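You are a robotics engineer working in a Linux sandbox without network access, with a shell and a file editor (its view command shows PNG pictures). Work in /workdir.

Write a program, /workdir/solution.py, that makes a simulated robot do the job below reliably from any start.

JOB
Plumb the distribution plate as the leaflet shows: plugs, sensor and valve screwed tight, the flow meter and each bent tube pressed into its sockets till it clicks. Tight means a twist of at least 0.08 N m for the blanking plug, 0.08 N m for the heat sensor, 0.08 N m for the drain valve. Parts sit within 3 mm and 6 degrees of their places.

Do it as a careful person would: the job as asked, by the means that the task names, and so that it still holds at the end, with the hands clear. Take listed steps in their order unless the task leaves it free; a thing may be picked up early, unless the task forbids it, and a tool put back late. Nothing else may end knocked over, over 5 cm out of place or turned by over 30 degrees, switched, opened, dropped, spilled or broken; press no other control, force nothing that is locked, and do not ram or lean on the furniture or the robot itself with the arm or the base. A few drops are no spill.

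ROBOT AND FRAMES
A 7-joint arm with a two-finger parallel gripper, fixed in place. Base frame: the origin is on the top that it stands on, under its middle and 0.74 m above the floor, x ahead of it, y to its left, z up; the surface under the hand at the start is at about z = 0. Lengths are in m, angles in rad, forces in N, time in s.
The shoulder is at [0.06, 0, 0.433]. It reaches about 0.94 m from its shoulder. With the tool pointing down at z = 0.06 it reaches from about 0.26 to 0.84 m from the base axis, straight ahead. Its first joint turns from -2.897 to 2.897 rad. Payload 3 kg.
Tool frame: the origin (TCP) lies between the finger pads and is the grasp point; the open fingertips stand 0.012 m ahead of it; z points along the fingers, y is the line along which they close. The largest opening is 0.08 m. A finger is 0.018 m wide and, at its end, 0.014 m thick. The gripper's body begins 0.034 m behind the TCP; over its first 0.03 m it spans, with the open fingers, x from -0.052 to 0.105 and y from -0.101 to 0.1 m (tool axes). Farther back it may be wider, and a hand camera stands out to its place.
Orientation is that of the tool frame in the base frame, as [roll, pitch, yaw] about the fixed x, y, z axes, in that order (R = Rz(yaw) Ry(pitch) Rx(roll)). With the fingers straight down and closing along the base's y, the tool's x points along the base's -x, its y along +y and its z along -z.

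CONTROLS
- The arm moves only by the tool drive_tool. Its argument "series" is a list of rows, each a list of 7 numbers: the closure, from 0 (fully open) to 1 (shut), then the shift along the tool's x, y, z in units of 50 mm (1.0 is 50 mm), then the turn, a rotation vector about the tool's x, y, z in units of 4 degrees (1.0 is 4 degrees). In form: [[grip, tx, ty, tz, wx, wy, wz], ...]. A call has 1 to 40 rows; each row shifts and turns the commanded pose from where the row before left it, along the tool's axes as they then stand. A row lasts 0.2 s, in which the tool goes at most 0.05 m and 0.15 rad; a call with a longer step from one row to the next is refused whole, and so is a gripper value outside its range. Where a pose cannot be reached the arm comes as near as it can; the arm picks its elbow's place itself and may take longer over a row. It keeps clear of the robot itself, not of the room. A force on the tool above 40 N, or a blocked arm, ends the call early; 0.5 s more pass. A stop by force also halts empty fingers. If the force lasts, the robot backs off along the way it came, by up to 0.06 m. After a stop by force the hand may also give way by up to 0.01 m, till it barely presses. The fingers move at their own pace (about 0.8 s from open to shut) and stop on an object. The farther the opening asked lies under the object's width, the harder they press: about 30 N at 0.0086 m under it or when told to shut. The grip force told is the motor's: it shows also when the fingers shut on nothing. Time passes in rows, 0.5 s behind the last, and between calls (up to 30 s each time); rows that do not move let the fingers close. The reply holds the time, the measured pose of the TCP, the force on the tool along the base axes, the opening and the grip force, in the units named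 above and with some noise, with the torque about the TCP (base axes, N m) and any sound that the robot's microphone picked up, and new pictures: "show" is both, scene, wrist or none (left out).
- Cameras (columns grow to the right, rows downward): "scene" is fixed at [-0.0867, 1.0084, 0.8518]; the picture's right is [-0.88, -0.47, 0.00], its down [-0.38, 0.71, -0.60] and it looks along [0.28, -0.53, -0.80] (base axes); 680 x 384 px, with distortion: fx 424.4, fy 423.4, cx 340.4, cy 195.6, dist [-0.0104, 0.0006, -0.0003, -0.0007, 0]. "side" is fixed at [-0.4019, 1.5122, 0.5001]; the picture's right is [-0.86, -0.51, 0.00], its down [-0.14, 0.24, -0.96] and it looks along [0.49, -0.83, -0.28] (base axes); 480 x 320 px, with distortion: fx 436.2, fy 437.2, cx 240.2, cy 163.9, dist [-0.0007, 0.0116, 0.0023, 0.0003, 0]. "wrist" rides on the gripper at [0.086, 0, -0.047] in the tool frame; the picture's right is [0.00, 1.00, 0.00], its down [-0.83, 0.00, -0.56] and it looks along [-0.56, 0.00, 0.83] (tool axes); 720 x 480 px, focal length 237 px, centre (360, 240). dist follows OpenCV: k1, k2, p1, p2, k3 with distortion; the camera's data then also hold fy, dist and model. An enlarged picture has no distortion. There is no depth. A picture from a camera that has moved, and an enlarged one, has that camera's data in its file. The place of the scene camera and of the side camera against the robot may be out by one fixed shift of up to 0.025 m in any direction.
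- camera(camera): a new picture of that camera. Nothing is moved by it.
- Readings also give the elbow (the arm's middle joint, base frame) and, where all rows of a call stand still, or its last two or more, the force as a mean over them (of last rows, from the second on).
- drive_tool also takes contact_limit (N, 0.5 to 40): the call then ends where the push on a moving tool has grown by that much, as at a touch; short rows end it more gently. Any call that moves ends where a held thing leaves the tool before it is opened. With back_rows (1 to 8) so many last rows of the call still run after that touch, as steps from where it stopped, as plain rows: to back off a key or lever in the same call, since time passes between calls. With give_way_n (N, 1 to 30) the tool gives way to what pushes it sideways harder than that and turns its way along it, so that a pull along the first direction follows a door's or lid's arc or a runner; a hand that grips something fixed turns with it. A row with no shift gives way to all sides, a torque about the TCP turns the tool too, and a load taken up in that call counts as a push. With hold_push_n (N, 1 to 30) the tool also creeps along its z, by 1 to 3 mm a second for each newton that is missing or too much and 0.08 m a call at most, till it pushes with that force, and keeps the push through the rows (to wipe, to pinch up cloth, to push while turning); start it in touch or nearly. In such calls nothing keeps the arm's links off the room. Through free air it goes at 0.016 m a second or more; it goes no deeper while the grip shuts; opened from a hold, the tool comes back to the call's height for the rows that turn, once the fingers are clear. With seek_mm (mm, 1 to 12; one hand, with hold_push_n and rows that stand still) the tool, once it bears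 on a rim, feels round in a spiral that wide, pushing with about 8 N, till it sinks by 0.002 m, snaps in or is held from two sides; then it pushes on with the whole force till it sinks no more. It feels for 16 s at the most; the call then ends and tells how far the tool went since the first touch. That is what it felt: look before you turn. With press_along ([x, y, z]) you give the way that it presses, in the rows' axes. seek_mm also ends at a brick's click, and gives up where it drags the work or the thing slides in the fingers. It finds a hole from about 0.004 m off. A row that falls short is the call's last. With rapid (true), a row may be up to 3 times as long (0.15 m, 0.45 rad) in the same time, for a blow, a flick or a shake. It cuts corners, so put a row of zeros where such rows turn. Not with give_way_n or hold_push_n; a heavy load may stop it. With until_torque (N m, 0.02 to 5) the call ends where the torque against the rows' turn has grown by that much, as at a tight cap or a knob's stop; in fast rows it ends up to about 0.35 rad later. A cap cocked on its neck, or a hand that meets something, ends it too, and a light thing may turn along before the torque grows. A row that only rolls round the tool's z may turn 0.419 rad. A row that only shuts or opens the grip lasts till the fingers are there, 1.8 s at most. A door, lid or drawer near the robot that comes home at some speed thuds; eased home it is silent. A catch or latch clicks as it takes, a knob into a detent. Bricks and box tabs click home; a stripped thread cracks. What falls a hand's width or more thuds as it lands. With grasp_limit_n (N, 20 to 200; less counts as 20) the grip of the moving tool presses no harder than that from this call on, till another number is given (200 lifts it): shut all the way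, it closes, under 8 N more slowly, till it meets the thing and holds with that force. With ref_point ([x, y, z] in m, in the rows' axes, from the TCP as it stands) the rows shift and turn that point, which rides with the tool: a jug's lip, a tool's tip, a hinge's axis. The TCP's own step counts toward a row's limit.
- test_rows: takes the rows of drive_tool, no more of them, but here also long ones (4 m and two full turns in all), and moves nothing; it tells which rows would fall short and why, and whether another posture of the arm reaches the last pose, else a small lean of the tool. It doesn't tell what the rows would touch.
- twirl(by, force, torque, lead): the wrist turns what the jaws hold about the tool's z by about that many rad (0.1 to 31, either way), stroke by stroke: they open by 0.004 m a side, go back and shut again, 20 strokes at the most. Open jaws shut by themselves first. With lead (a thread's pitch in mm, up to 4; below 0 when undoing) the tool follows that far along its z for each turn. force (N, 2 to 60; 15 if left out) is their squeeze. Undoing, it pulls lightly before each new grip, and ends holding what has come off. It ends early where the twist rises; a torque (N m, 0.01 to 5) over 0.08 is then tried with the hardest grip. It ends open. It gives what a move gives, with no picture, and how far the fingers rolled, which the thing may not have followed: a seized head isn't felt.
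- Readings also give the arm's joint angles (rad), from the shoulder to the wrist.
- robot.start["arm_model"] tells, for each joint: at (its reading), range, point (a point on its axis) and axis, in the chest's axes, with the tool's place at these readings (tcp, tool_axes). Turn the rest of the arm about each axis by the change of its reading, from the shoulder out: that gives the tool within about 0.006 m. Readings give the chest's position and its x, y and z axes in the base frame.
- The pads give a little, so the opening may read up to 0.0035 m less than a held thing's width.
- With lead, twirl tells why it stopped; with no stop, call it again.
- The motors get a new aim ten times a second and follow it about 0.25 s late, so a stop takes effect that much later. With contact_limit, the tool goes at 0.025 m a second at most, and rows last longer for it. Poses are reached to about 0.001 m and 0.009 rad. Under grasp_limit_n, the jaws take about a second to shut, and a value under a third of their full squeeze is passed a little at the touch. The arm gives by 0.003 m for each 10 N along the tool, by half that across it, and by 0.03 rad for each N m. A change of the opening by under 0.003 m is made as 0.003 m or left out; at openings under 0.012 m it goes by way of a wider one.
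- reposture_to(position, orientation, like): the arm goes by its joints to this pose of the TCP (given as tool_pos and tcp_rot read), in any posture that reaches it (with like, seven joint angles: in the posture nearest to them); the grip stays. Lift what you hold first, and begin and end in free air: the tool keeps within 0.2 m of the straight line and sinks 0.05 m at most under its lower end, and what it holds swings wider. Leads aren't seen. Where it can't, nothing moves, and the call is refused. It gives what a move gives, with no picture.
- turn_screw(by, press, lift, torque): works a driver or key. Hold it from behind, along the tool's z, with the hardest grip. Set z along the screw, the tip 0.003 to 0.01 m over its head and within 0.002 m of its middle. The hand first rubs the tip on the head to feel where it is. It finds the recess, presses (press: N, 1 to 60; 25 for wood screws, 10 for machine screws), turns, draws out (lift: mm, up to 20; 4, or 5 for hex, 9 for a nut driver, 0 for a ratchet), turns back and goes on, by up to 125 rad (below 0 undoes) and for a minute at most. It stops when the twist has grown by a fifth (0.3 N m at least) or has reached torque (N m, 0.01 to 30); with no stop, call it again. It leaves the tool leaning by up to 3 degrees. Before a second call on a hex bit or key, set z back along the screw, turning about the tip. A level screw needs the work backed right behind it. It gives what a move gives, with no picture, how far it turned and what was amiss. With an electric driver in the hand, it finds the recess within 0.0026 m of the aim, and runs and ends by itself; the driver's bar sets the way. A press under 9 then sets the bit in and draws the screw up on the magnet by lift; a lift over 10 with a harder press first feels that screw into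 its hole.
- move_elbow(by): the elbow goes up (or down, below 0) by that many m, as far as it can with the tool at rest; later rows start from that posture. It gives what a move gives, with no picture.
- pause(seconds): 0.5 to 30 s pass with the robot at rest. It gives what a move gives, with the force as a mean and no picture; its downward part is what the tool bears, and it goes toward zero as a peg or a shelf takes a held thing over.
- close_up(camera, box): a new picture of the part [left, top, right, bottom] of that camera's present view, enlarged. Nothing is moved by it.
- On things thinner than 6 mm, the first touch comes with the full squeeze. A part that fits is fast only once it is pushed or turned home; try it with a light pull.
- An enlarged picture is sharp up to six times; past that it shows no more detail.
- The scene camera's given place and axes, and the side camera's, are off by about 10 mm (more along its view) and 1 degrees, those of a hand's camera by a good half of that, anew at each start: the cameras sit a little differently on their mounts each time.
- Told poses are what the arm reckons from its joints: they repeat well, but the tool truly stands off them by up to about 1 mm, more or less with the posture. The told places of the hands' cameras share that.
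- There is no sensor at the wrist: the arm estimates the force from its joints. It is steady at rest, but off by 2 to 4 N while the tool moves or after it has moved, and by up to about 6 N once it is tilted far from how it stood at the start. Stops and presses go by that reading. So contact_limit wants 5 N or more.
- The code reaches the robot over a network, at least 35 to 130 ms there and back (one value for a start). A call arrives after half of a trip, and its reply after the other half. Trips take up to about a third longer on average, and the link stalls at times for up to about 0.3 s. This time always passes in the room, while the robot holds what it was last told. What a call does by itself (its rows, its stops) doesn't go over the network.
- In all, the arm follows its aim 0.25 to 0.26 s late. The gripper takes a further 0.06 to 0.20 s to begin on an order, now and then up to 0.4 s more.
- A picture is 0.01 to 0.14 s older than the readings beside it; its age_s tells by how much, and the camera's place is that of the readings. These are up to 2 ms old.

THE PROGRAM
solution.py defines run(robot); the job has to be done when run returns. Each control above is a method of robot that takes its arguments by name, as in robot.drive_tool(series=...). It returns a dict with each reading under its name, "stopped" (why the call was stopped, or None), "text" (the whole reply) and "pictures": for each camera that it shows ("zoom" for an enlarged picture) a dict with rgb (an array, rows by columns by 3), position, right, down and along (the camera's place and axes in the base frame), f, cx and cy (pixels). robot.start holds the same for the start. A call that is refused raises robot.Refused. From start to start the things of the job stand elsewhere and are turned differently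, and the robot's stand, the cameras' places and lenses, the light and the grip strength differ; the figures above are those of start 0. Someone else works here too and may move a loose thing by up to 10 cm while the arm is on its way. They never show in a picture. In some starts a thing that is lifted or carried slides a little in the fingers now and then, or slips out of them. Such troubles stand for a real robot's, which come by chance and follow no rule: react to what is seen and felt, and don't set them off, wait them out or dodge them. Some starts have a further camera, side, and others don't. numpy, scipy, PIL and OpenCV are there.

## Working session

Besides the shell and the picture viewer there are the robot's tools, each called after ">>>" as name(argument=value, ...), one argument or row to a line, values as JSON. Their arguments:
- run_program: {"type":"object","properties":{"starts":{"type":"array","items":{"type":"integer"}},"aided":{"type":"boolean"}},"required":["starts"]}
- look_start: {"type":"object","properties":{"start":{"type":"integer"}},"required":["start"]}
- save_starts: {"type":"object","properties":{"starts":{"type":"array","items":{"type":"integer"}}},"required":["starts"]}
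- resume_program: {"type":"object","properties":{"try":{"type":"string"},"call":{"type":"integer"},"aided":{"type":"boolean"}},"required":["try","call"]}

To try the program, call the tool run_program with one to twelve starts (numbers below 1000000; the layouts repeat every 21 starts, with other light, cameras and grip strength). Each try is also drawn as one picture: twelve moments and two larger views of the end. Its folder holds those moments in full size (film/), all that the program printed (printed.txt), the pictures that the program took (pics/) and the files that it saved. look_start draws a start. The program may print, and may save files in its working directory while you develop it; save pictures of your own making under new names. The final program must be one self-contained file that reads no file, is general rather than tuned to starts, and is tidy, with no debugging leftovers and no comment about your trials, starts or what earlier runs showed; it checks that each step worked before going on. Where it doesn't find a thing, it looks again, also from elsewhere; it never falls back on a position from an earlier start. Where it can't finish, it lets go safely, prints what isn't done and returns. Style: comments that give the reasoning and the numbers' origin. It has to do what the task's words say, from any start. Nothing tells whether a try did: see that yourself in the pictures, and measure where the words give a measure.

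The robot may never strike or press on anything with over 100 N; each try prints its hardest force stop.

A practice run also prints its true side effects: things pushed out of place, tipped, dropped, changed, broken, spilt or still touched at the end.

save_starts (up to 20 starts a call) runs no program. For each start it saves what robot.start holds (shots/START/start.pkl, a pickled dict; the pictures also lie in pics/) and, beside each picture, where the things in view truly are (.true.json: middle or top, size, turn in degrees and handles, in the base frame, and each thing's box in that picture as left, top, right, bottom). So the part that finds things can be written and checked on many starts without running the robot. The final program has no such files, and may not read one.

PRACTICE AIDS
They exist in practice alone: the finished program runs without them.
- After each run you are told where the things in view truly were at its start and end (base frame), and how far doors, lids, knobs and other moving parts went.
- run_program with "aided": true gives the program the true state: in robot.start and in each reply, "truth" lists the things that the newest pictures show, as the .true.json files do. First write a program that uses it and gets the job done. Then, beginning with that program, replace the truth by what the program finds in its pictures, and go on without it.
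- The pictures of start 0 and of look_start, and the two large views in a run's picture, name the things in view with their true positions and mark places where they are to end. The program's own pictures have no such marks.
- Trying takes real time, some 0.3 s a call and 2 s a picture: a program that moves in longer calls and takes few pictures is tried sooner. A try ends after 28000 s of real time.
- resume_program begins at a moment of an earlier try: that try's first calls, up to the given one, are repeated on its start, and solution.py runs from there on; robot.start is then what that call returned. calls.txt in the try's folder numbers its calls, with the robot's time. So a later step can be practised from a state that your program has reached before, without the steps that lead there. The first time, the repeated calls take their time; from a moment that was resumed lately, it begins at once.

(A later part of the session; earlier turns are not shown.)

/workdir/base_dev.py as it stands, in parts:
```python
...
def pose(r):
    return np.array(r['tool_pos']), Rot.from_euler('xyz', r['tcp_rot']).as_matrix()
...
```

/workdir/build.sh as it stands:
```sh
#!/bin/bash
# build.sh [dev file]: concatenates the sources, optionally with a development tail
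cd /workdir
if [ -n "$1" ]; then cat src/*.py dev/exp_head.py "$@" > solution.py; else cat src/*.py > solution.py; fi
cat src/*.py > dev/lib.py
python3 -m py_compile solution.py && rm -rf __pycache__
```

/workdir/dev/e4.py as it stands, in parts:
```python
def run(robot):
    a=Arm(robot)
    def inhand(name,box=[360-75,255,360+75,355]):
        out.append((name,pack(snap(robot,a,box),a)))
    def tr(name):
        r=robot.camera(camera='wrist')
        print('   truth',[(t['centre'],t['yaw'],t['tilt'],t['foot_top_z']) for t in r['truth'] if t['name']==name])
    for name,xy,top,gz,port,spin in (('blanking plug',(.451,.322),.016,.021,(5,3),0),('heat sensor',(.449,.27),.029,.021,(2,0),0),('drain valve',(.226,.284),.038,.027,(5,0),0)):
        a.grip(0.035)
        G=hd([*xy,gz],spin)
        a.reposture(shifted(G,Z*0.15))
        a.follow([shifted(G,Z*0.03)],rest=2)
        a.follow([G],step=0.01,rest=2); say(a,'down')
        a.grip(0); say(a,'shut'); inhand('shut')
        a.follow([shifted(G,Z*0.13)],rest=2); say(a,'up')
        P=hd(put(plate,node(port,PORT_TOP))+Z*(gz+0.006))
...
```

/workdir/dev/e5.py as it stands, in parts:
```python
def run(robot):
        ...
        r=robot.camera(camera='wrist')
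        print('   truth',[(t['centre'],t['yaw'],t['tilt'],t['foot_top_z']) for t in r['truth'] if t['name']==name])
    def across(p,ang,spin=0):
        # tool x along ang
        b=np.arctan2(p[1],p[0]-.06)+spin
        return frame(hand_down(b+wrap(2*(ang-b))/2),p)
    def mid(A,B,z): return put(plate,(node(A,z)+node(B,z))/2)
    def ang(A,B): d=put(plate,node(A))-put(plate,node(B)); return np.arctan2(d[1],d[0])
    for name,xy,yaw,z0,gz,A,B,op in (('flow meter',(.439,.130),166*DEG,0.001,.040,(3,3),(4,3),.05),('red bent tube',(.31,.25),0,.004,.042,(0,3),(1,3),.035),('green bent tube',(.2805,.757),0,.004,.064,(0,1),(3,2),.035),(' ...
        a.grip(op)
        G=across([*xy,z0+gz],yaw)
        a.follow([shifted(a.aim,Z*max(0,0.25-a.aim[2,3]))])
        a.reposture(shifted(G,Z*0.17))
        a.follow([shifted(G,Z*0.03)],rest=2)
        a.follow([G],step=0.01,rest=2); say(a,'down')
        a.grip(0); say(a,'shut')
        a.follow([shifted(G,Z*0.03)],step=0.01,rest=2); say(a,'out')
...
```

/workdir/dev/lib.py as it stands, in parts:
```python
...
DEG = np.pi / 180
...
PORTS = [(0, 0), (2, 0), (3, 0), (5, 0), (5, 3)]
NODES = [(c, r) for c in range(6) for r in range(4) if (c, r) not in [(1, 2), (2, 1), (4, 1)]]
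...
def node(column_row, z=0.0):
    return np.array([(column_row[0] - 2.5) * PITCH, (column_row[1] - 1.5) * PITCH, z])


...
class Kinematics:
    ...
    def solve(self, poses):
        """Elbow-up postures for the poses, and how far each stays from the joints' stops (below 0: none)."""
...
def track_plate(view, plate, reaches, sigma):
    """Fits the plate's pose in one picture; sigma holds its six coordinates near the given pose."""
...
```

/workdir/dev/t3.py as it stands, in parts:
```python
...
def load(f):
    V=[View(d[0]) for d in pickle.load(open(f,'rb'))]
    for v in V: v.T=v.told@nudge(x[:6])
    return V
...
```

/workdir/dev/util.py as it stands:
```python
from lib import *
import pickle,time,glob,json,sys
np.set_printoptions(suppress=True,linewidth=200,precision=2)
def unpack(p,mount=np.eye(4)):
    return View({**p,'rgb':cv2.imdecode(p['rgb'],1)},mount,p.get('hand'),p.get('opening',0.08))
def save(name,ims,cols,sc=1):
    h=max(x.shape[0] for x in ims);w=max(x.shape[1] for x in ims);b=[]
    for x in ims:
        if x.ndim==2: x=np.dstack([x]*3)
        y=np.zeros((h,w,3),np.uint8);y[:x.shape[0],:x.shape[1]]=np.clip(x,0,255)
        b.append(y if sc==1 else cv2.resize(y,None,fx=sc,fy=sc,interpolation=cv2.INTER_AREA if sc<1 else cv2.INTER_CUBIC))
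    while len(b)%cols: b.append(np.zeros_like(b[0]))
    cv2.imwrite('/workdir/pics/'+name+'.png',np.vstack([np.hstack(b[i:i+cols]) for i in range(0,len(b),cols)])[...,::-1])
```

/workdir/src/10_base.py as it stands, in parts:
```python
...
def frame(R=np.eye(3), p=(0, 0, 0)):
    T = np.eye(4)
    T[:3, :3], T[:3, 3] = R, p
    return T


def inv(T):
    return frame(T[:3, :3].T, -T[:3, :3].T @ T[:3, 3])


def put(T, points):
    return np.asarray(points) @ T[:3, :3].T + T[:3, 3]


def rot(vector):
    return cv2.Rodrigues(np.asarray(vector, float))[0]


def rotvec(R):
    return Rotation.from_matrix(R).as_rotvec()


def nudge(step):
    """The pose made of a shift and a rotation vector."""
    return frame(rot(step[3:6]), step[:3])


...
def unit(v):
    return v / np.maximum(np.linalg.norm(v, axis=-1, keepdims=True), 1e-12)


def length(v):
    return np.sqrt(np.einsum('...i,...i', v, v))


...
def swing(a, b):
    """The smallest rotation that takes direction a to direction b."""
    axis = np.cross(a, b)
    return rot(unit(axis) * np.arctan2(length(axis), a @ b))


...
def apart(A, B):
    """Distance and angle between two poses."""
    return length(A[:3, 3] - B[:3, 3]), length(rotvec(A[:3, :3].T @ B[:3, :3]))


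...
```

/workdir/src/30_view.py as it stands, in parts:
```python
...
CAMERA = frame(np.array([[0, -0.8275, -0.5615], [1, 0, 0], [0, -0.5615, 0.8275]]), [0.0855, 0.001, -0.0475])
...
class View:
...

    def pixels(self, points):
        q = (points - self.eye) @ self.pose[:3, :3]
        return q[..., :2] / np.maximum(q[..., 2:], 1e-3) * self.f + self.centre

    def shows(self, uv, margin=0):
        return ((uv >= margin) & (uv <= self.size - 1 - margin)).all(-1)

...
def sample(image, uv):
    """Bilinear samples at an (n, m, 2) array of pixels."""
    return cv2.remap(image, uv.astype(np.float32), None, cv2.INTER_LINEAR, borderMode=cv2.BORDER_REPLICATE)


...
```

View /workdir/pics/a.png

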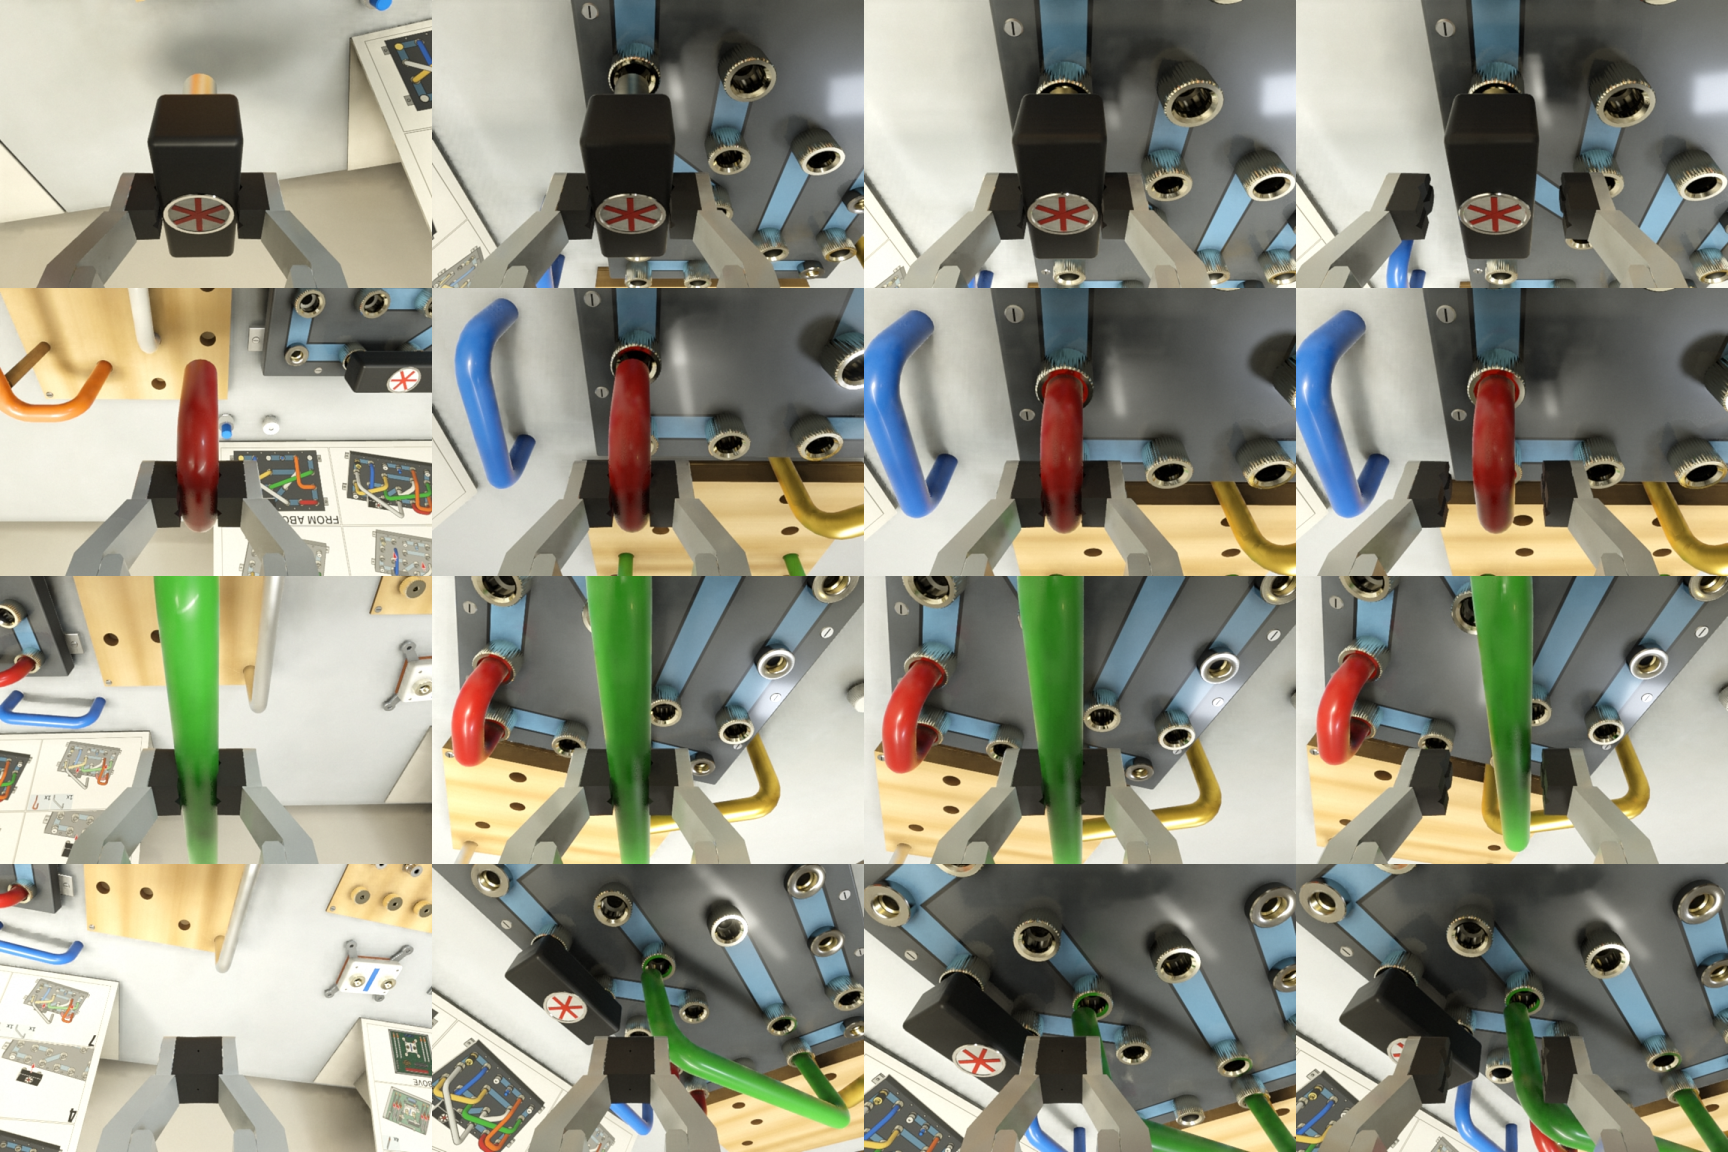

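```bash
cd /workdir && cat > src/35_shape.py <<'E'

# ------------------------------------------------------------------------------------------------
# Shapes: boxes and rods that tell distances and hide things, and the lines that show in a picture
# ------------------------------------------------------------------------------------------------


def box(low, high, T=np.eye(4)):
    low, high = np.array(low, float), np.array(high, float)
    return T @ frame(p=(low + high) / 2), abs(high - low) / 2, False


def rod(a, b, radius):
    a, b = np.array(a, float), np.array(b, float)
    along = unit(b - a)
    return frame(swing(Z, along if along[2] >= 0 else -along), (a + b) / 2), [radius, radius, length(b - a) / 2], True


def spaced(a, b, gap):
    """The middles of equal steps from a to b, none longer than gap."""
    a, b = np.asarray(a, float), np.asarray(b, float)
    n = max(1, int(np.ceil(np.linalg.norm(b - a) / gap)))
    return a + np.multiply.outer((np.arange(n) + 0.5) / n, b - a)


class Shape:
    """A union of boxes and rods."""

    def __init__(self, pieces):
        self.frames, self.half, self.round = (np.array(column) for column in zip(*pieces))
        back = np.array([inv(T) for T in self.frames])
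        self.turn, self.offset = back[:, :3, :3].reshape(-1, 3).T, back[:, :3, 3]
        reach = np.einsum('kij,kj->ki', abs(self.frames[:, :3, :3]), self.half)
        self.low, self.high = (self.frames[:, :3, 3] - reach).min(0), (self.frames[:, :3, 3] + reach).max(0)

    def local(self, points):
        return (points @ self.turn).reshape(len(points), -1, 3) + self.offset

    def distance(self, points):
        """Signed distance of each point from the surface."""
        q = abs(self.local(points))
        q[:, self.round, 0] = np.hypot(q[:, self.round, 0], q[:, self.round, 1])
        q -= self.half
        q[:, self.round, 1] = -1
        return (length(np.maximum(q, 0)) + np.minimum(q.max(2), 0)).min(1)

    def hides(self, points, eye, slack=0.0004):
        """Whether the line from each point to the eye runs through the shape, deeper than slack."""
        origin = self.local(points)
        way = self.local(eye[None]) - origin + 1e-12
        half = self.half - slack
        ends = (np.array([-half, half])[:, None] - origin) / way
        enter, leave = ends.min(0).max(2), ends.max(0).min(2)
        a, b = (way[..., :2] ** 2).sum(2), (way * origin)[..., :2].sum(2)
        root = np.sqrt(np.maximum(b * b - a * ((origin[..., :2] ** 2).sum(2) - half[:, 0] ** 2), 0))
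        enter = np.where(self.round, np.maximum(enter, (-b - root) / a), enter)
        leave = np.where(self.round, np.minimum(leave, (-b + root) / a), leave)
        return (np.maximum(enter, 0) < np.minimum(leave, 1)).any(1)

    def skin(self, gap):
        """Points all over the surface, at most gap apart."""
        points = []
        for T, half, is_round in zip(self.frames, self.half, self.round):
            grid = np.stack(np.meshgrid(*[np.linspace(-1, 1, int(2 * h / gap) + 2) for h in half]), -1).reshape(-1, 3)
            grid = grid[abs(grid).max(1) == 1]
            if is_round:
                grid[:, :2] = unit(grid[:, :2]) * abs(grid[:, :2]).max(1, keepdims=True)
            points.append(put(T, grid * half))
        points = np.concatenate(points)
        return points[self.distance(points) > -0.0005]


# A line of an outline is a row of point, tangent and radius. With a radius it stands for one side
# of a round bar, which the eye sees at a place that depends on where it is.
LINE_GAP = 0.002


def lines(points, tangents, radius=0.0):
    tangents = np.broadcast_to(tangents, points.shape)
    return np.concatenate([np.c_[points, tangents, np.full(len(points), r)] for r in sorted({radius, -radius})])


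def straight(a, b, radius=0.0):
    return lines(spaced(a, b, LINE_GAP), unit(np.subtract(b, a)), radius)


def circle(centre, radius):
    angle = spaced(0, 2 * np.pi, LINE_GAP / radius)
    out = np.c_[np.cos(angle), np.sin(angle), 0 * angle]
    return lines(centre + radius * out, np.cross(Z, out))


def box_edges(low, high, radius=0.0):
    corners = np.stack(np.meshgrid(*zip(np.add(low, radius), np.subtract(high, radius))), -1).reshape(-1, 3)
    return np.concatenate([straight(a, b, radius) for a in corners for b in corners
                           if (a != b).sum() == 1 and (b >= a).all()])


class Model:
    """A shape with its outline."""

    def __init__(self, pieces, outline):
        self.shape, self.outline = Shape(pieces), np.concatenate(outline)

    def contour(self, eye):
        """The outline's points and tangents that show from the eye, and how long each looks."""
        points, tangents, radius = self.outline[:, :3], self.outline[:, 3:6], self.outline[:, 6:]
        side = np.cross(tangents, eye - points)
        sine = np.clip(radius / (length(side)[:, None] + 1e-9), -1, 1)
        points = points + radius * (unit(side) * np.sqrt(1 - sine ** 2) + np.cross(unit(side), tangents) * sine)
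        seen = ~self.shape.hides(points, eye)
        return points[seen], tangents[seen], (length(side) / length(eye - points))[seen]


def turned(profile, at=np.zeros(3)):
    """Pieces and outline of a lathe part, from rows of radius, lower and upper height."""
    pieces, outline = [], []
    for radius, low, high in profile:
        low, high = at + Z * low, at + Z * high
        pieces.append(rod(low, high, radius))
        outline += [straight(low, high, radius), circle(low, radius), circle(high, radius)]
    return pieces, outline


def bent(corners, radius, bend):
    """Pieces and outline of a tube along right-angled corners, which are rounded with the bend's radius."""
    path = [corners[0]]
    for before, corner, after in zip(corners, corners[1:], corners[2:]):
        u, v = unit(corner - before), unit(after - corner)
        path += [corner + bend * (v - u + u * np.sin(a) - v * np.cos(a)) for a in np.linspace(0, np.pi / 2, 6)]
    path.append(corners[-1])
    spans = list(zip(path, path[1:]))
    return ([rod(a, b, radius) for a, b in spans],
            [straight(a, b, radius) for a, b in spans] + [circle(path[0], radius), circle(path[-1], radius)])


def fingers(opening):
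    """The two fingers in the tool frame: the tip as described, the slanting root as it shows in pictures."""
    pieces = []
    for side in 1, -1:
        T = frame(rot(Z * np.pi * (side < 0)), Y * side * opening / 2)
        pieces += [box([-0.009, 0, -0.007], [0.009, 0.014, 0.012], T),
                   box([-0.0105, -0.006, -0.021], [0.0105, 0.006, 0], T @ frame(rot(X * 0.5), [0, 0.011, -0.005])),
                   box([-0.0105, 0.012, -0.034], [0.0105, 0.027, -0.021], T)]
    return pieces


# The hand's body, the box on its back, the camera with its bracket, and the wrist.
PALM = [box([-0.02, -0.102, -0.11], [0.02, 0.102, -0.034]), box([-0.032, -0.08, -0.11], [0.032, 0.08, -0.06]),
        box([-0.053, -0.016, -0.09], [-0.02, 0.016, -0.043]),
        box([-0.014, -0.014, -0.027], [0.014, 0.014, -0.001], CAMERA),
        box([0.02, -0.014, -0.1], [0.1, 0.014, -0.065]), rod([0, 0, -0.11], [0, 0, -0.2], 0.046)]
E
cat > src/38_track.py <<'E'

# ------------------------------------------------------------------------------------------------
# Fitting a model's outline to the edges in pictures
# ------------------------------------------------------------------------------------------------


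def edge_field(rgb, blur):
    """Edges as vectors at twice their angle: as long as 1 for any clear edge, and 0 on average in clutter."""
    image = cv2.GaussianBlur(rgb.astype(np.float32), (0, 0), blur)
    gx, gy = cv2.Scharr(image, -1, 1, 0, scale=1 / 32), cv2.Scharr(image, -1, 0, 1, scale=1 / 32)
    ones = np.ones((1, 3))
    xx, yy, xy = (cv2.transform(product, ones) for product in (gx * gx, gy * gy, gx * gy))
    energy = xx + yy
    # Blank table fills much of any picture, so the lower quartile of the energy is the camera's grain.
    floor = 12 * np.percentile(energy[::4, ::4], 25) + 4
    return np.dstack([xx - yy, 2 * xy]) / (energy + np.float32(floor))[..., None]


def doubled(normals):
    x, y = normals[..., 0], normals[..., 1]
    return np.stack([x * x - y * y, 2 * x * y], -1) / (x * x + y * y + 1e-12)[..., None]


def edge_curves(model, T, view, hidden, offsets):
    """Samples the edge strength across the model's outline, at offsets in m.

    Gives the curves, their weights, and how a step of the pose and a shift of the picture move each.
    """
    points, tangents, weight = model.contour(put(inv(T), view.eye))
    uv = view.pixels(put(T, points))
    seen = view.shows(uv, 6) & (put(inv(view.pose) @ T, points)[:, 2] > 0.02)
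    seen[seen] = ~hidden(put(T, points[seen]), view)
    points, tangents, weight, uv = points[seen], tangents[seen], weight[seen], uv[seen]
    if len(points) == 0:
        return np.zeros((0, len(offsets))), weight, np.zeros((0, 8))
    across = unit(np.cross(tangents, put(inv(T), view.eye) - points))
    along = view.pixels(put(T, points + 0.0005 * tangents)) - uv
    normal = unit(along[:, ::-1] * [1, -1])
    scale = ((view.pixels(put(T, points + 0.001 * across)) - uv) * normal).sum(1) / 0.001
    line = uv[:, None] + (normal * scale[:, None])[:, None] * offsets[:, None]
    field = np.mean([sample(view.edges, line + k * along[:, None]) for k in (-1.2, -0.4, 0.4, 1.2)], 0)
    curves = np.maximum((field * doubled(normal)[:, None]).sum(2), 0) ** 2
    return curves, weight, np.c_[across, np.cross(points, across), across @ T[:3, :3].T @ view.pose[:3, :2]]


def fit_outline(model, T, views, hidden, sigma, reach=0.002, wobble=0.0005):
    """Moves the pose till the outline lies on edges, starting with those within about reach.

    sigma tells how well the pose's six coordinates are known. The arm's error lets each picture but
    the last one shift by about wobble. Gives the pose and, for each view, the share of the outline
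    that has an edge under it and the length that is in sight.
    """
    start, shifts = T, np.zeros((len(views), 2))
    stiffness = 1 / np.r_[sigma, np.repeat([wobble] * (len(views) - 1) + [1e-6], 2)] ** 2
    for width in np.geomspace(reach, 0.00035, 5):
        offsets = np.linspace(-1, 1, 61) * (3 * width + 2 * wobble)
        parts = [edge_curves(model, T, view, hidden, offsets) for view in views]
        curves, weight, slopes = (np.concatenate(column) for column in zip(*parts))
        owner = np.repeat(np.arange(len(views)), [len(part[1]) for part in parts])
        J = np.zeros((len(owner), 3 + len(views), 2))
        J[:, :3], J[np.arange(len(owner)), 3 + owner] = slopes[:, :6].reshape(-1, 3, 2), slopes[:, 6:]
        J = J.reshape(len(owner), len(stiffness))
        change = inv(start) @ T
        moved = np.r_[change[:3, 3], rotvec(change[:3, :3]), 0 * shifts.ravel()]
        step = np.r_[np.zeros(6), shifts.ravel()]
        for _ in range(12):
            near = curves * np.exp(-0.5 * ((offsets - (J @ step)[:, None]) / width) ** 2)
            mass = near.sum(1) * (offsets[1] - offsets[0])
            target = near @ offsets / (near.sum(1) + 1e-9)
            # Neighbouring lines share their errors, so ten of them count as one reading.
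            w = weight * mass / (mass + 0.0003) / (10 * width ** 2)
            step = np.linalg.solve(J.T @ (J * w[:, None]) + np.diag(stiffness), J.T @ (w * target) - stiffness * moved)
        T, shifts = T @ nudge(step[:6]), step[6:].reshape(-1, 2)
    on_edge = (curves * (abs(offsets - (J @ step)[:, None]) < 0.0005)).max(1) * weight
    seen = np.bincount(owner, weight, len(views))
    return T, np.bincount(owner, on_edge, len(views)) / (seen + 1e-9), seen * LINE_GAP
E
python3 - <<'E'
s=open('/workdir/src/30_view.py').read()
s=s.replace('''    def pixels(self, points):''','''    @cached_property
    def edges(self):
        return edge_field(self.rgb, 1.0)

    def pixels(self, points):''')
open('/workdir/src/30_view.py','w').write(s)
s=open('/workdir/src/10_base.py').read()
s='from functools import cached_property\n\n'+s
open('/workdir/src/10_base.py','w').write(s)
E
./build.sh
cat >> dev/util.py <<'E'
def draw(view,model,T,im=None,col=(255,0,255),hidden=None,sc=1):
    im=(view.rgb.copy() if sc==1 else cv2.resize(view.rgb,None,fx=sc,fy=sc,interpolation=cv2.INTER_CUBIC)) if im is None else im
    p,t,w=model.contour(put(inv(T),view.eye))
    if hidden is not None and len(p):
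        k=~hidden(put(T,p),view);p,t=p[k],t[k]
    for a,b in zip(view.pixels(put(T,p-t*.0004)),view.pixels(put(T,p+t*.0004))):
        if abs(a).max()<5000 and abs(b).max()<5000: cv2.line(im,tuple((((a+.5)*sc-.5)*16).astype(int).tolist()),tuple((((b+.5)*sc-.5)*16).astype(int).tolist()),col,1,cv2.LINE_AA,4)
    return im
def nohide(p,v): return np.zeros(len(p),bool)
E
cd dev; cat > v3.py <<'E'
from util import *
ims=[]
for s in (6,8,15,10,12):
    d=pickle.load(open(f'../runs/012_start{s}/data.pkl','rb'))
    for t,p in d['close']:
        if t['tilt']>20: ims.append(unpack(p).rgb); print(s,t['name'],t['tilt'],t['foot_top_z'])
save('a',ims,4,0.6)
E
python3 v3.py
```

```text
6 flow meter 90 [0.0, 0.028]
6 blanking plug 90 [-0.002, 0.021]
6 flow meter 90 [0.0, 0.028]
6 blanking plug 90 [-0.002, 0.021]
8 blanking plug 65 [-0.005, 0.024]
8 blanking plug 65 [-0.005, 0.024]
15 blanking plug 23 [-0.002, 0.022]
15 drain valve 90 [-0.003, 0.023]
15 blanking plug 23 [-0.002, 0.022]
15 drain valve 90 [-0.003, 0.023]
10 orange bent tube 77 [-0.028, 0.085]
10 flow meter 90 [0.0, 0.028]
10 orange bent tube 77 [-0.028, 0.085]
10 flow meter 90 [0.0, 0.028]
12 flow meter 24 [-0.003, 0.047]
12 flow meter 24 [-0.003, 0.047]
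```

View /workdir/pics/a.png

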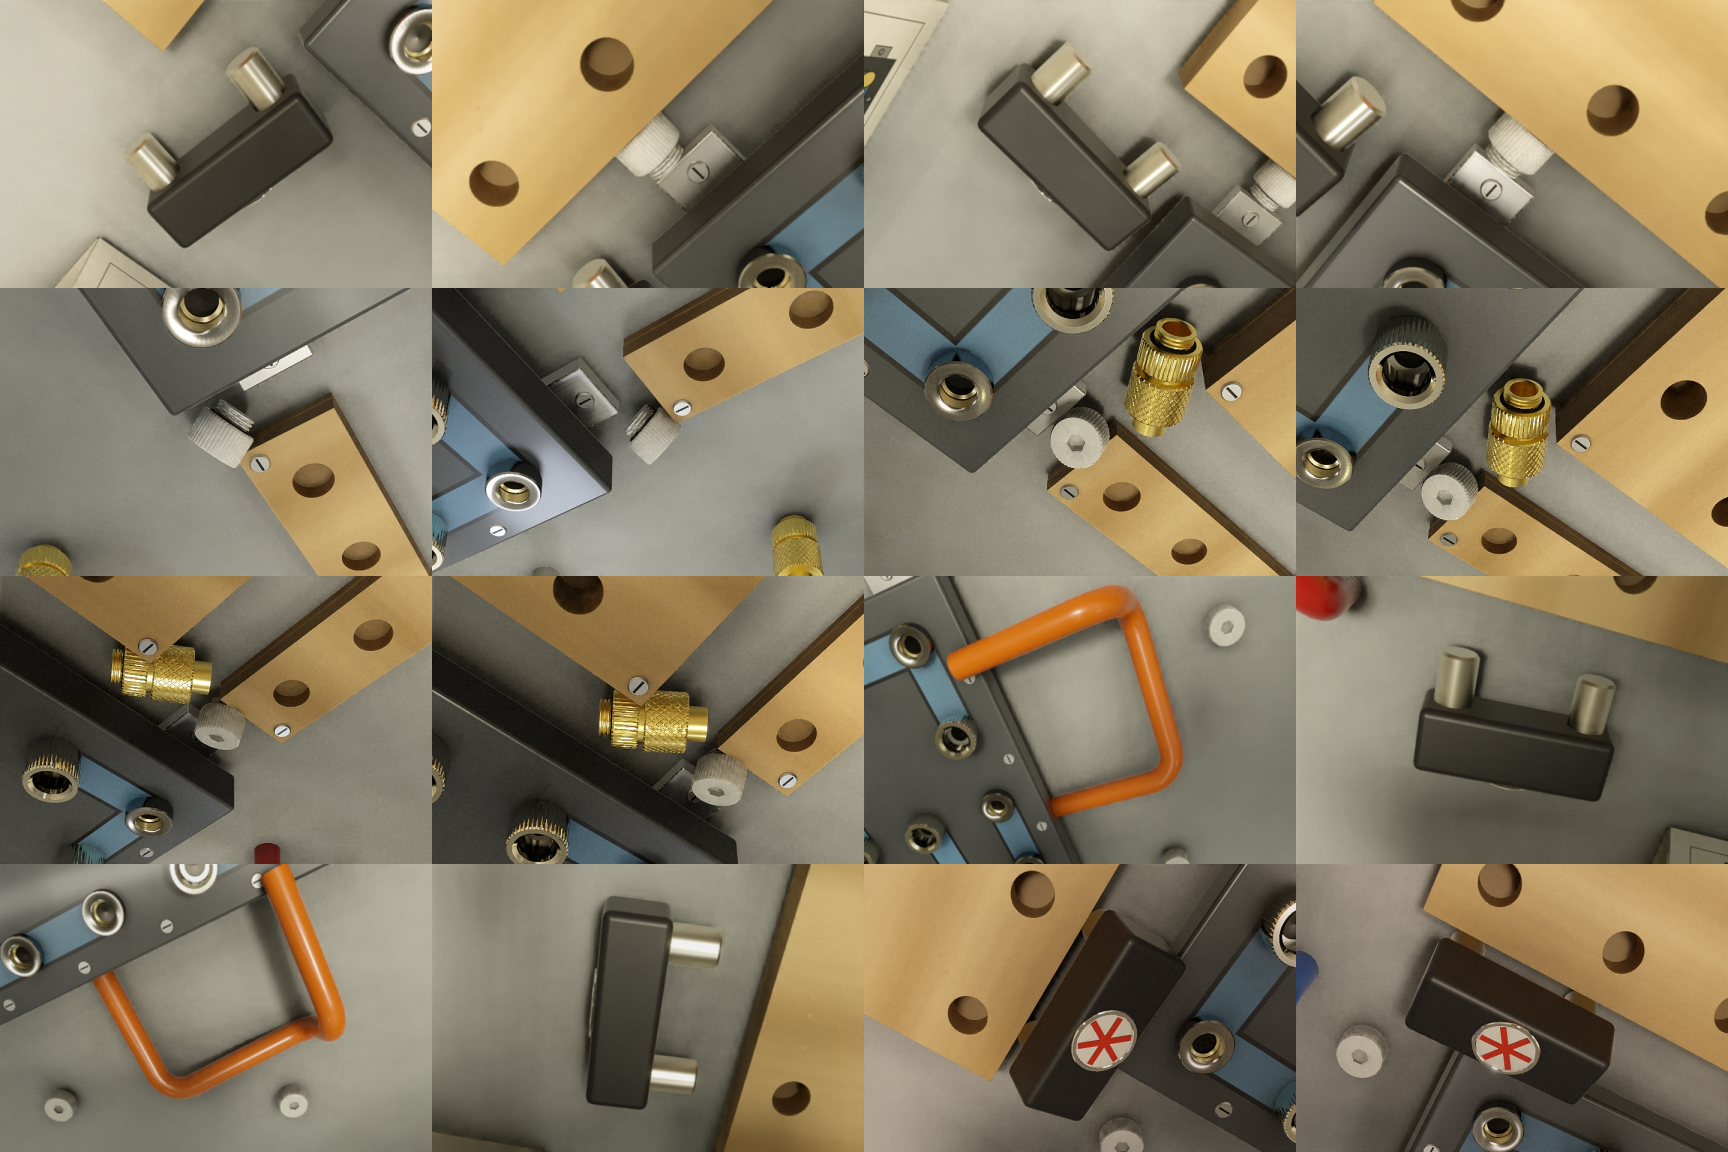

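```bash
cd /workdir/dev && cat > g1.py <<'E'
from util import *
from scipy.optimize import minimize
D={s:pickle.load(open(f,'rb')) for s,f in [(s,f'../runs/012_start{s}/data.pkl') for s in (5,6,8,10,12,15)]}
def tube(ends,corner):
    def f(p):
        h,r,R=p*1e-3
        A,B=node(ends[0]),node(ends[1]);M=frame(rot(Z*np.arctan2(*(B-A)[1::-1])),(A+B)/2)
        c=[A,A+Z*h]+([node(corner,h)] if corner else [])+[B+Z*h,B]
        return Model(*bent(put(inv(M),c),r,R))
    A,B=node(ends[0]),node(ends[1])
    return f,np.arctan2(*(B-A)[1::-1])
def plug(p):
    p=p*1e-3;a,b=turned([(p[0],0,p[1]),(p[2],p[1],p[3])]);return Model(a,b+[circle(Z*p[3],p[4])])
def sensor(p):
    p=p*1e-3;return Model(*turned([(p[0],0,p[1]),(p[2],p[1],p[3]),(p[4],p[3],p[5])]))
def valve(p):
    p=p*1e-3;a,b=turned([(p[0],0,p[1]),(p[2],p[1],p[3]),(p[4],p[3],p[5]),(p[6],p[5],p[7])]);return Model(a,b+[circle(Z*p[7],p[8])])
def meter(p):
    p=p*1e-3
    lo,hi=np.array([-p[0],-p[1],p[2]]),np.array([p[0],p[1],p[3]])
    P,O=[box(lo+.0005,hi-.0005)],[box_edges(lo,hi,p[4])]
    for a,b in (turned([(p[5],0,p[2])],X*.025),turned([(p[5],0,p[2])],-X*.025),turned([(p[6],p[3],p[7])])): P+=a;O+=b
    return Model(P,O)
K={'blanking plug':(plug,0,[6.5,5,9,15.5,3.3]),'heat sensor':(sensor,0,[6.5,5,8.5,14,5.5,28.5]),'drain valve':(valve,0,[6.5,5,9.5,14,10.3,31,5.5,37.5,3.7]),'flow meter':(meter,0,[36,14,20,41,2.5,6.8,11,42]),
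'red bent tube':(*tube(((0,3),(1,3)),None),[42,6.8,16]),'white bent tube':(*tube(((1,1),(2,2)),None),[42,6.8,16]),'blue bent tube':(*tube(((4,0),(4,2)),None),[42,6.8,16]),
'green bent tube':(*tube(((0,1),(3,2)),None),[64,6.8,16]),'gold bent tube':(*tube(((3,1),(5,2)),None),[64,6.8,16]),'silver bent tube':(*tube(((2,3),(5,1)),None),[86,6.8,16]),'orange bent tube':(*tube(((0,2),(1,0)),(1,2)),[86,6.8,16])}
def score(m,T,V):
    o=np.linspace(-.0009,.0009,19);g=np.exp(-.5*(o/.0003)**2);g/=g.sum()
    s=n=0
    for v,sh in V:
        c,w,_=edge_curves(m,T,v,nohide,o);s+=(c@g)@w;n+=w.sum()
    return s/n
if __name__=='__main__':
  ims=[]
  for name in sys.argv[1:]:
    name=[k for k in K if name in k][0]
    f,ang,p=K[name];p=np.array(p,float)
    items=[]
    for s,d in D.items():
        for t in d['truth']:
            if t['name']!=name or t['tilt']>0: continue
            V=[unpack(q,d['mount']) for u,q in d['close'] if u==t]
            if len(V)<2: continue
            T=frame(rot(Z*(t['yaw']*DEG+ang)),[*t['centre'][:2],t['foot_top_z'][0]])
            if 'orange' in name: T[:3,3]+=0
            items.append([T,V,t])
    items=items[:7]
    sig=np.array([.003,.003,.0003,.003,.003,.03])
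    for it in range(3):
        m=f(p)
        fits=[]
        for T,V,t in items:
            T1,q,l=fit_outline(m,T,V,nohide,sig)
            # each view on its own lateral shift
            for v in V:
                T2,q,l=fit_outline(m,T1,[v],nohide,np.array([.001,.001,.0001,.001,.001,.003]),reach=.001)
                fits.append((T2,v))
        def S(p):
            m=f(p);return np.mean([score(m,T,[(v,0)]) for T,v in fits])
        for i in range(len(p)):
            ds=np.array([-1.6,-1.1,-.7,-.4,-.2,0,.2,.4,.7,1.1,1.6])*(2 if 'tube' in name and i==2 else 1)
            sc=[S(p+np.eye(len(p))[i]*x) for x in ds]
            p[i]+=ds[np.argmax(sc)]
        print(name,len(items),p,round(max(sc),3),flush=True)
    m=f(p)
    for T,v in fits[:2]:
        im=draw(v,m,T)
        if 'tube' not in name and 'meter' not in name: im=cv2.resize(im[120:360,180:540],None,fx=2,fy=2)
        ims.append(im)
  save(sys.argv[1][:4],ims,4,0.6)
E
(python3 g1.py plug sensor valve meter &  python3 g1.py red white blue green gold silver orange; wait)
```

```text
red bent tube 6 [41.3  6.6 16.8] 0.713
blanking plug 7 [ 4.9  4.3  9.2 15.7  3.1] 0.531
blanking plug 7 [ 3.3  4.7  9.2 15.7  3.1] 0.539
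red bent tube 6 [41.1  6.6 16.8] 0.722
blanking plug 7 [ 1.7  4.7  9.2 15.7  3.1] 0.54
red bent tube 6 [40.9  6.6 16.8] 0.723
heat sensor 5 [ 6.3  3.4  8.7 15.1  5.7 27.4] 0.532
white bent tube 6 [41.8  6.8 16.8] 0.507
heat sensor 5 [ 4.7  3.2  8.5 15.1  5.9 27.2] 0.574
white bent tube 6 [41.6  6.8 17.2] 0.514
heat sensor 5 [ 3.1  3.2  8.5 15.1  5.9 27.2] 0.58
white bent tube 6 [41.4  6.8 17.2] 0.517
drain valve 4 [ 5.8  4.3  9.7 15.1 10.3 30.6  5.9 37.9  3.9] 0.448
blue bent tube 2 [41.6  6.6 16.8] 0.789
blue bent tube 2 [41.6  6.6 16.8] 0.792
blue bent tube 2 [41.6  6.6 16.8] 0.792
green bent tube 0 [62.4  5.2 12.8] nan
green bent tube 0 [60.8  3.6  9.6] nan
green bent tube 0 [59.2  2.   6.4] nan
drain valve 4 [ 6.2  4.5  9.7 14.9 10.3 30.6  5.9 37.7  3.9] 0.456
gold bent tube 2 [63.3  6.6 16.8] 0.707
gold bent tube 2 [63.1  6.6 17.6] 0.715
gold bent tube 2 [62.9  6.8 17.6] 0.72
drain valve 4 [ 6.   4.5  9.7 14.9 10.3 30.6  5.9 37.7  3.9] 0.456
flow meter 2 [36.  14.  18.4 41.4  2.7  5.2 12.6 40.4] 0.722
silver bent tube 5 [85.6  6.8 16. ] 0.495
flow meter 2 [36.  14.  17.7 41.4  2.9  3.6 12.4 39.3] 0.733
flow meter 2 [36.  14.  17.3 41.4  2.9  2.  12.4 38.6] 0.737
silver bent tube 5 [85.4  6.8 17.4] 0.5
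silver bent tube 5 [85.2  6.8 17.4] 0.501
orange bent tube 4 [85.8  6.6 17.4] 0.63
orange bent tube 4 [85.6  6.6 17.4] 0.632
orange bent tube 4 [85.4  6.6 17.4] 0.635
numpy/_core/fromnumeric.py:3860: RuntimeWarning: Mean of empty slice.
  return _methods._mean(a, axis=axis, dtype=dtype,
numpy/_core/_methods.py:144: RuntimeWarning: invalid value encountered in scalar divide
  ret = ret.dtype.type(ret / rcount)
```

```bash
cd /workdir/dev && cat > g2.py <<'E'
from g1 import *
from scipy.spatial.transform import Rotation as Ro
P={'blanking plug':[6.5,4.7,9.2,15.7,3.1],'heat sensor':[6.5,4.7,8.6,15.1,5.9,28.2],'drain valve':[6.5,4.7,9.6,14.9,10.3,30.6,5.9,37.7,3.9],'flow meter':[36,14,19.5,41.4,2.8,6.8,12,42]}
ims=[]
def refine(f,p,fits,idx):
    p=np.array(p,float)
    for i in idx:
        ds=np.arange(-1.2,1.3,.2)
        sc=[np.mean([score(f(p+np.eye(len(p))[i]*x),T,[(v,0)]) for T,v in fits]) for x in ds]
        p[i]+=ds[np.argmax(sc)]
    return p
d=pickle.load(open('../runs/014_start1/data.pkl','rb'))
for k,(name,gz) in enumerate((('blanking plug',.021),('heat sensor',.0205),('drain valve',.037))):
    f=K[name][0];p=P[name]
    for it in range(3):
        m=f(np.array(p));fits=[]
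        for j in (0,1,2):
            v=unpack(d['out'][6*k+j][1],d['mount'])
            F=Shape(fingers(v.opening))
            hid=lambda pts,v:F.hides(put(inv(v.hand),pts),put(inv(v.hand),v.eye))
            T=v.hand@frame(np.diag([1.,-1,-1]),[0,0,gz])
            T,q,l=fit_outline(m,T,[v],hid,np.array([.002,.002,.002,.05,.05,.01]))
            fits.append((T,v))
        p=refine(f,p,fits,range(len(p)))
    print(name,p,q,(inv(v.hand)@T)[:3,3]*1e3)
    T,v=fits[1]
    im=draw(v,f(p),T)
    Fm=Model(fingers(v.opening),[put_ for put_ in [np.c_[put(Tt,e[:,:3]),e[:,3:6]@Tt[:3,:3].T,e[:,6]] for Tt,h,_ in fingers(v.opening) for e in [box_edges(-h,h)]]])
    ims.append(draw(v,Fm,v.hand,im,(0,255,0)))
for s,name in ((15,'drain valve'),(6,'flow meter'),(10,'flow meter')):
    d=D[s];t=[t for t in d['truth'] if t['name']==name][0]
    V=[unpack(q,d['mount']) for u,q in d['close'] if u==t]
    f=K[name][0];p=np.array(P[name]);m=f(p);best=None
    for a in np.arange(0,360,15):
        R=rot(Z*a*DEG)@rot(X*np.pi/2);T=frame(R,np.array(t['centre'])-R@Z*t['size'][2]/2)
        T,q,l=fit_outline(m,T,V,nohide,np.array([.003]*3+[.1]*3))
        if best is None or q.sum()>best[0]: best=q.sum(),T
    T=best[1]
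    for it in range(2):
        fits=[(fit_outline(f(p),T,V[::k],nohide,np.array([.002]*3+[.05]*3),reach=.001)[0],V[::k][-1]) for k in (1,-1)]
        p=refine(f,p,fits,range(len(p)))
    print(name,p,best[0],T[:3,3])
    ims.append(draw(fits[0][1],f(p),fits[0][0]))
save('a',ims,3,0.8)
E
python3 g2.py
```

```text
blanking plug [ 5.9  4.7  9.  15.7  2.9] [0.65] [-0.11  1.19 21.2 ]
heat sensor [ 6.7  3.1  8.4 14.9  5.9 27. ] [0.69] [ 0.08  1.04 20.79]
drain valve [ 6.1  4.7  9.8 15.1  9.9 30.6  5.9 37.5  3.7] [0.68] [ 0.32  1.15 37.13]
drain valve [ 5.5  4.5  9.6 15.9 10.5 30.4  5.9 37.9  5.9] 1.1810736220170255 [ 0.29 -0.25  0.01]
flow meter [35.8 14.4 19.3 41.4  2.6  6.6 13.4 41.4] 1.484215705787368 [0.41 0.29 0.01]
flow meter [35.8 14.6 19.5 41.4  2.6  7.  12.8 41.4] 1.4914351734266695 [ 0.18 -0.43  0.02]
```

View /workdir/pics/a.png

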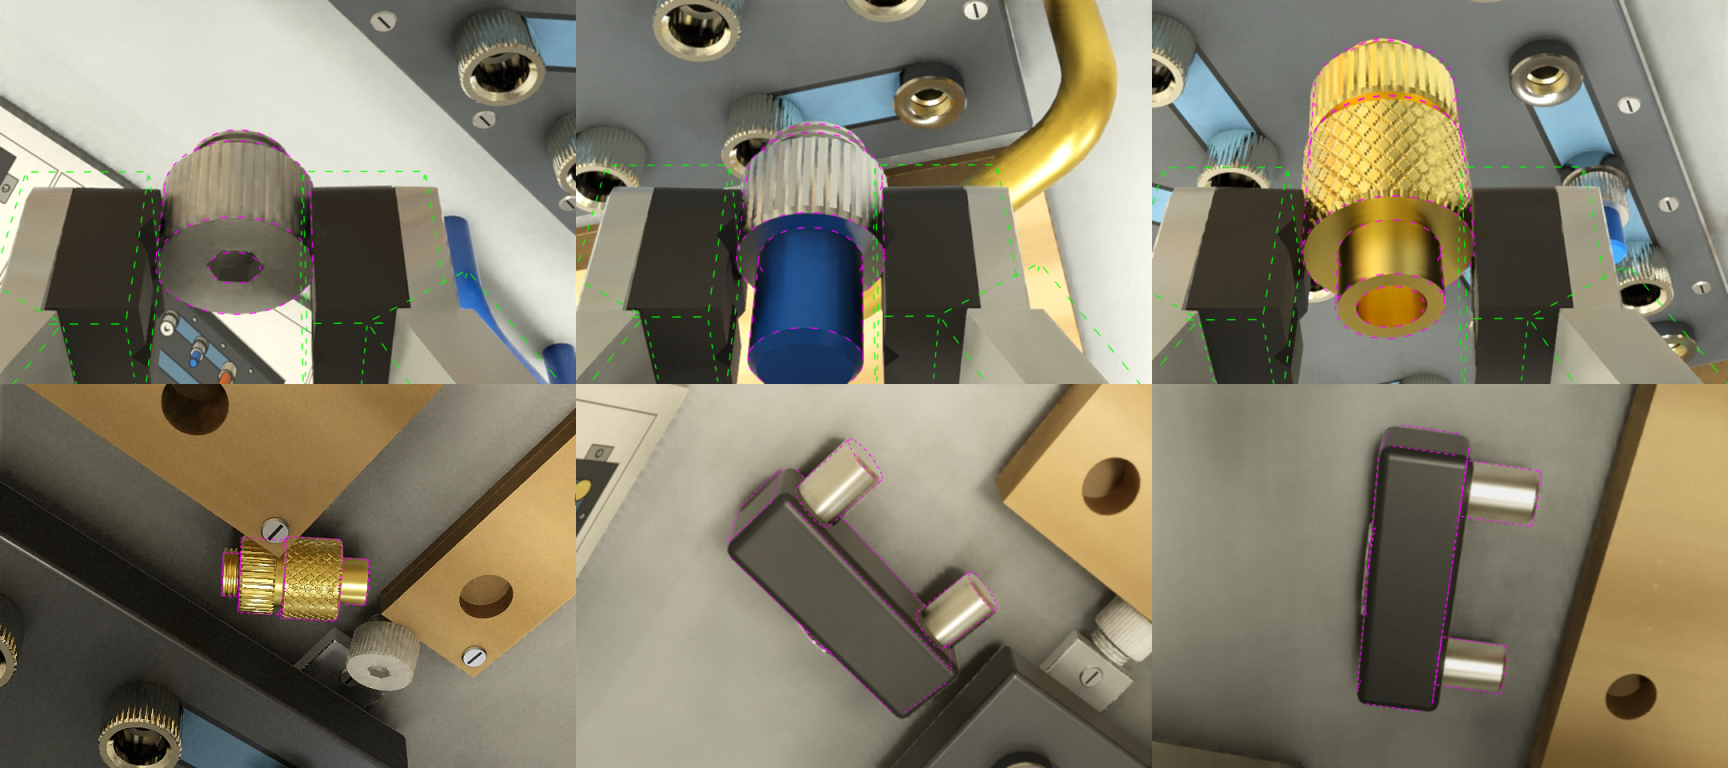

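```bash
cd /workdir/dev && cat > g3.py <<'E'
from util import *
items=[]
for s in (5,6,8,10,12,15):
    d=pickle.load(open(f'../runs/012_start{s}/data.pkl','rb'))
    for p in d['pics']+[q for t,q in d['close']]:
        v=unpack(p,d['mount'])
        pl,m=track_plate(v,d['plate'],(6,3,2),np.array([0.001]*3+[0.003]*3))
        if m is not None and len(m[0])>60: items.append((v,pl))
d=pickle.load(open('../runs/015_start1/data.pkl','rb'))
near=[]
for n,p in d['out']:
    v=unpack(p,d['mount']);pl,m=track_plate(v,d['plate'],(12,6,3,2),np.array([0.002]*3+[0.003]*3))
    if m is not None and len(m[0])>40: near.append((v,pl))
print(len(items),len(near))
ims=[]
rs=np.arange(.004,.0135,.0001);zs=np.arange(.024,.046,.0002)
for grp in (items,near):
  for nodes in (PORTS,[n for n in NODES if n not in PORTS]):
    H=np.zeros((len(zs),len(rs)));N=0
    a=np.arange(0,6.28,.2);o=np.c_[np.cos(a),np.sin(a),0*a];tt=np.cross(Z,o)
    for v,pl in grp:
        for n in nodes:
            if not v.shows(v.pixels(put(pl,node(n,.035))),25): continue
            P=node(n)+zs[:,None,None,None]*Z+rs[None,:,None,None]*o
            uv=v.pixels(put(pl,P));al=v.pixels(put(pl,P[50,50]+tt*1e-4))-uv[50,50]
            f=sample(v.edges,uv.reshape(-1,len(a),2))
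            H+=(f*doubled(al[:,::-1]*[1,-1])).sum(2).mean(1).reshape(H.shape);N+=1
    H/=N
    from scipy.ndimage import maximum_filter
    print([(round(rs[j]*1e3,1),round(zs[i]*1e3,1),round(H[i,j],2)) for i,j in zip(*np.where((H==maximum_filter(H,7))&(H>.3)))])
    ims.append(cv2.resize(np.clip(H[::-1],0,1)*255,None,fx=2,fy=4))
save('a',ims,4)
v,pl=near[1];
print(len(near))
E
python3 g3.py | sed 's/np.float64//g'
```

```text
61 11
[((4.1), (27.0), (0.56)), ((11.2), (27.8), (0.59)), ((5.8), (31.4), (0.49)), ((10.1), (32.4), (0.79))]
[((12.1), (28.4), (0.43)), ((4.1), (30.0), (0.52)), ((7.5), (38.8), (0.74)), ((11.0), (40.6), (0.88))]
[((11.2), (27.6), (0.46)), ((4.0), (28.0), (0.45)), ((5.9), (28.2), (0.31)), ((4.3), (30.0), (0.54)), ((5.7), (32.2), (0.66)), ((10.4), (32.2), (0.67)), ((10.0), (33.4), (0.68)), ((8.3), (34.8), (0.54))]
[((7.1), (39.2), (0.41)), ((11.3), (40.2), (0.37)), ((9.0), (41.0), (0.39)), ((10.4), (41.2), (0.42))]
11
```

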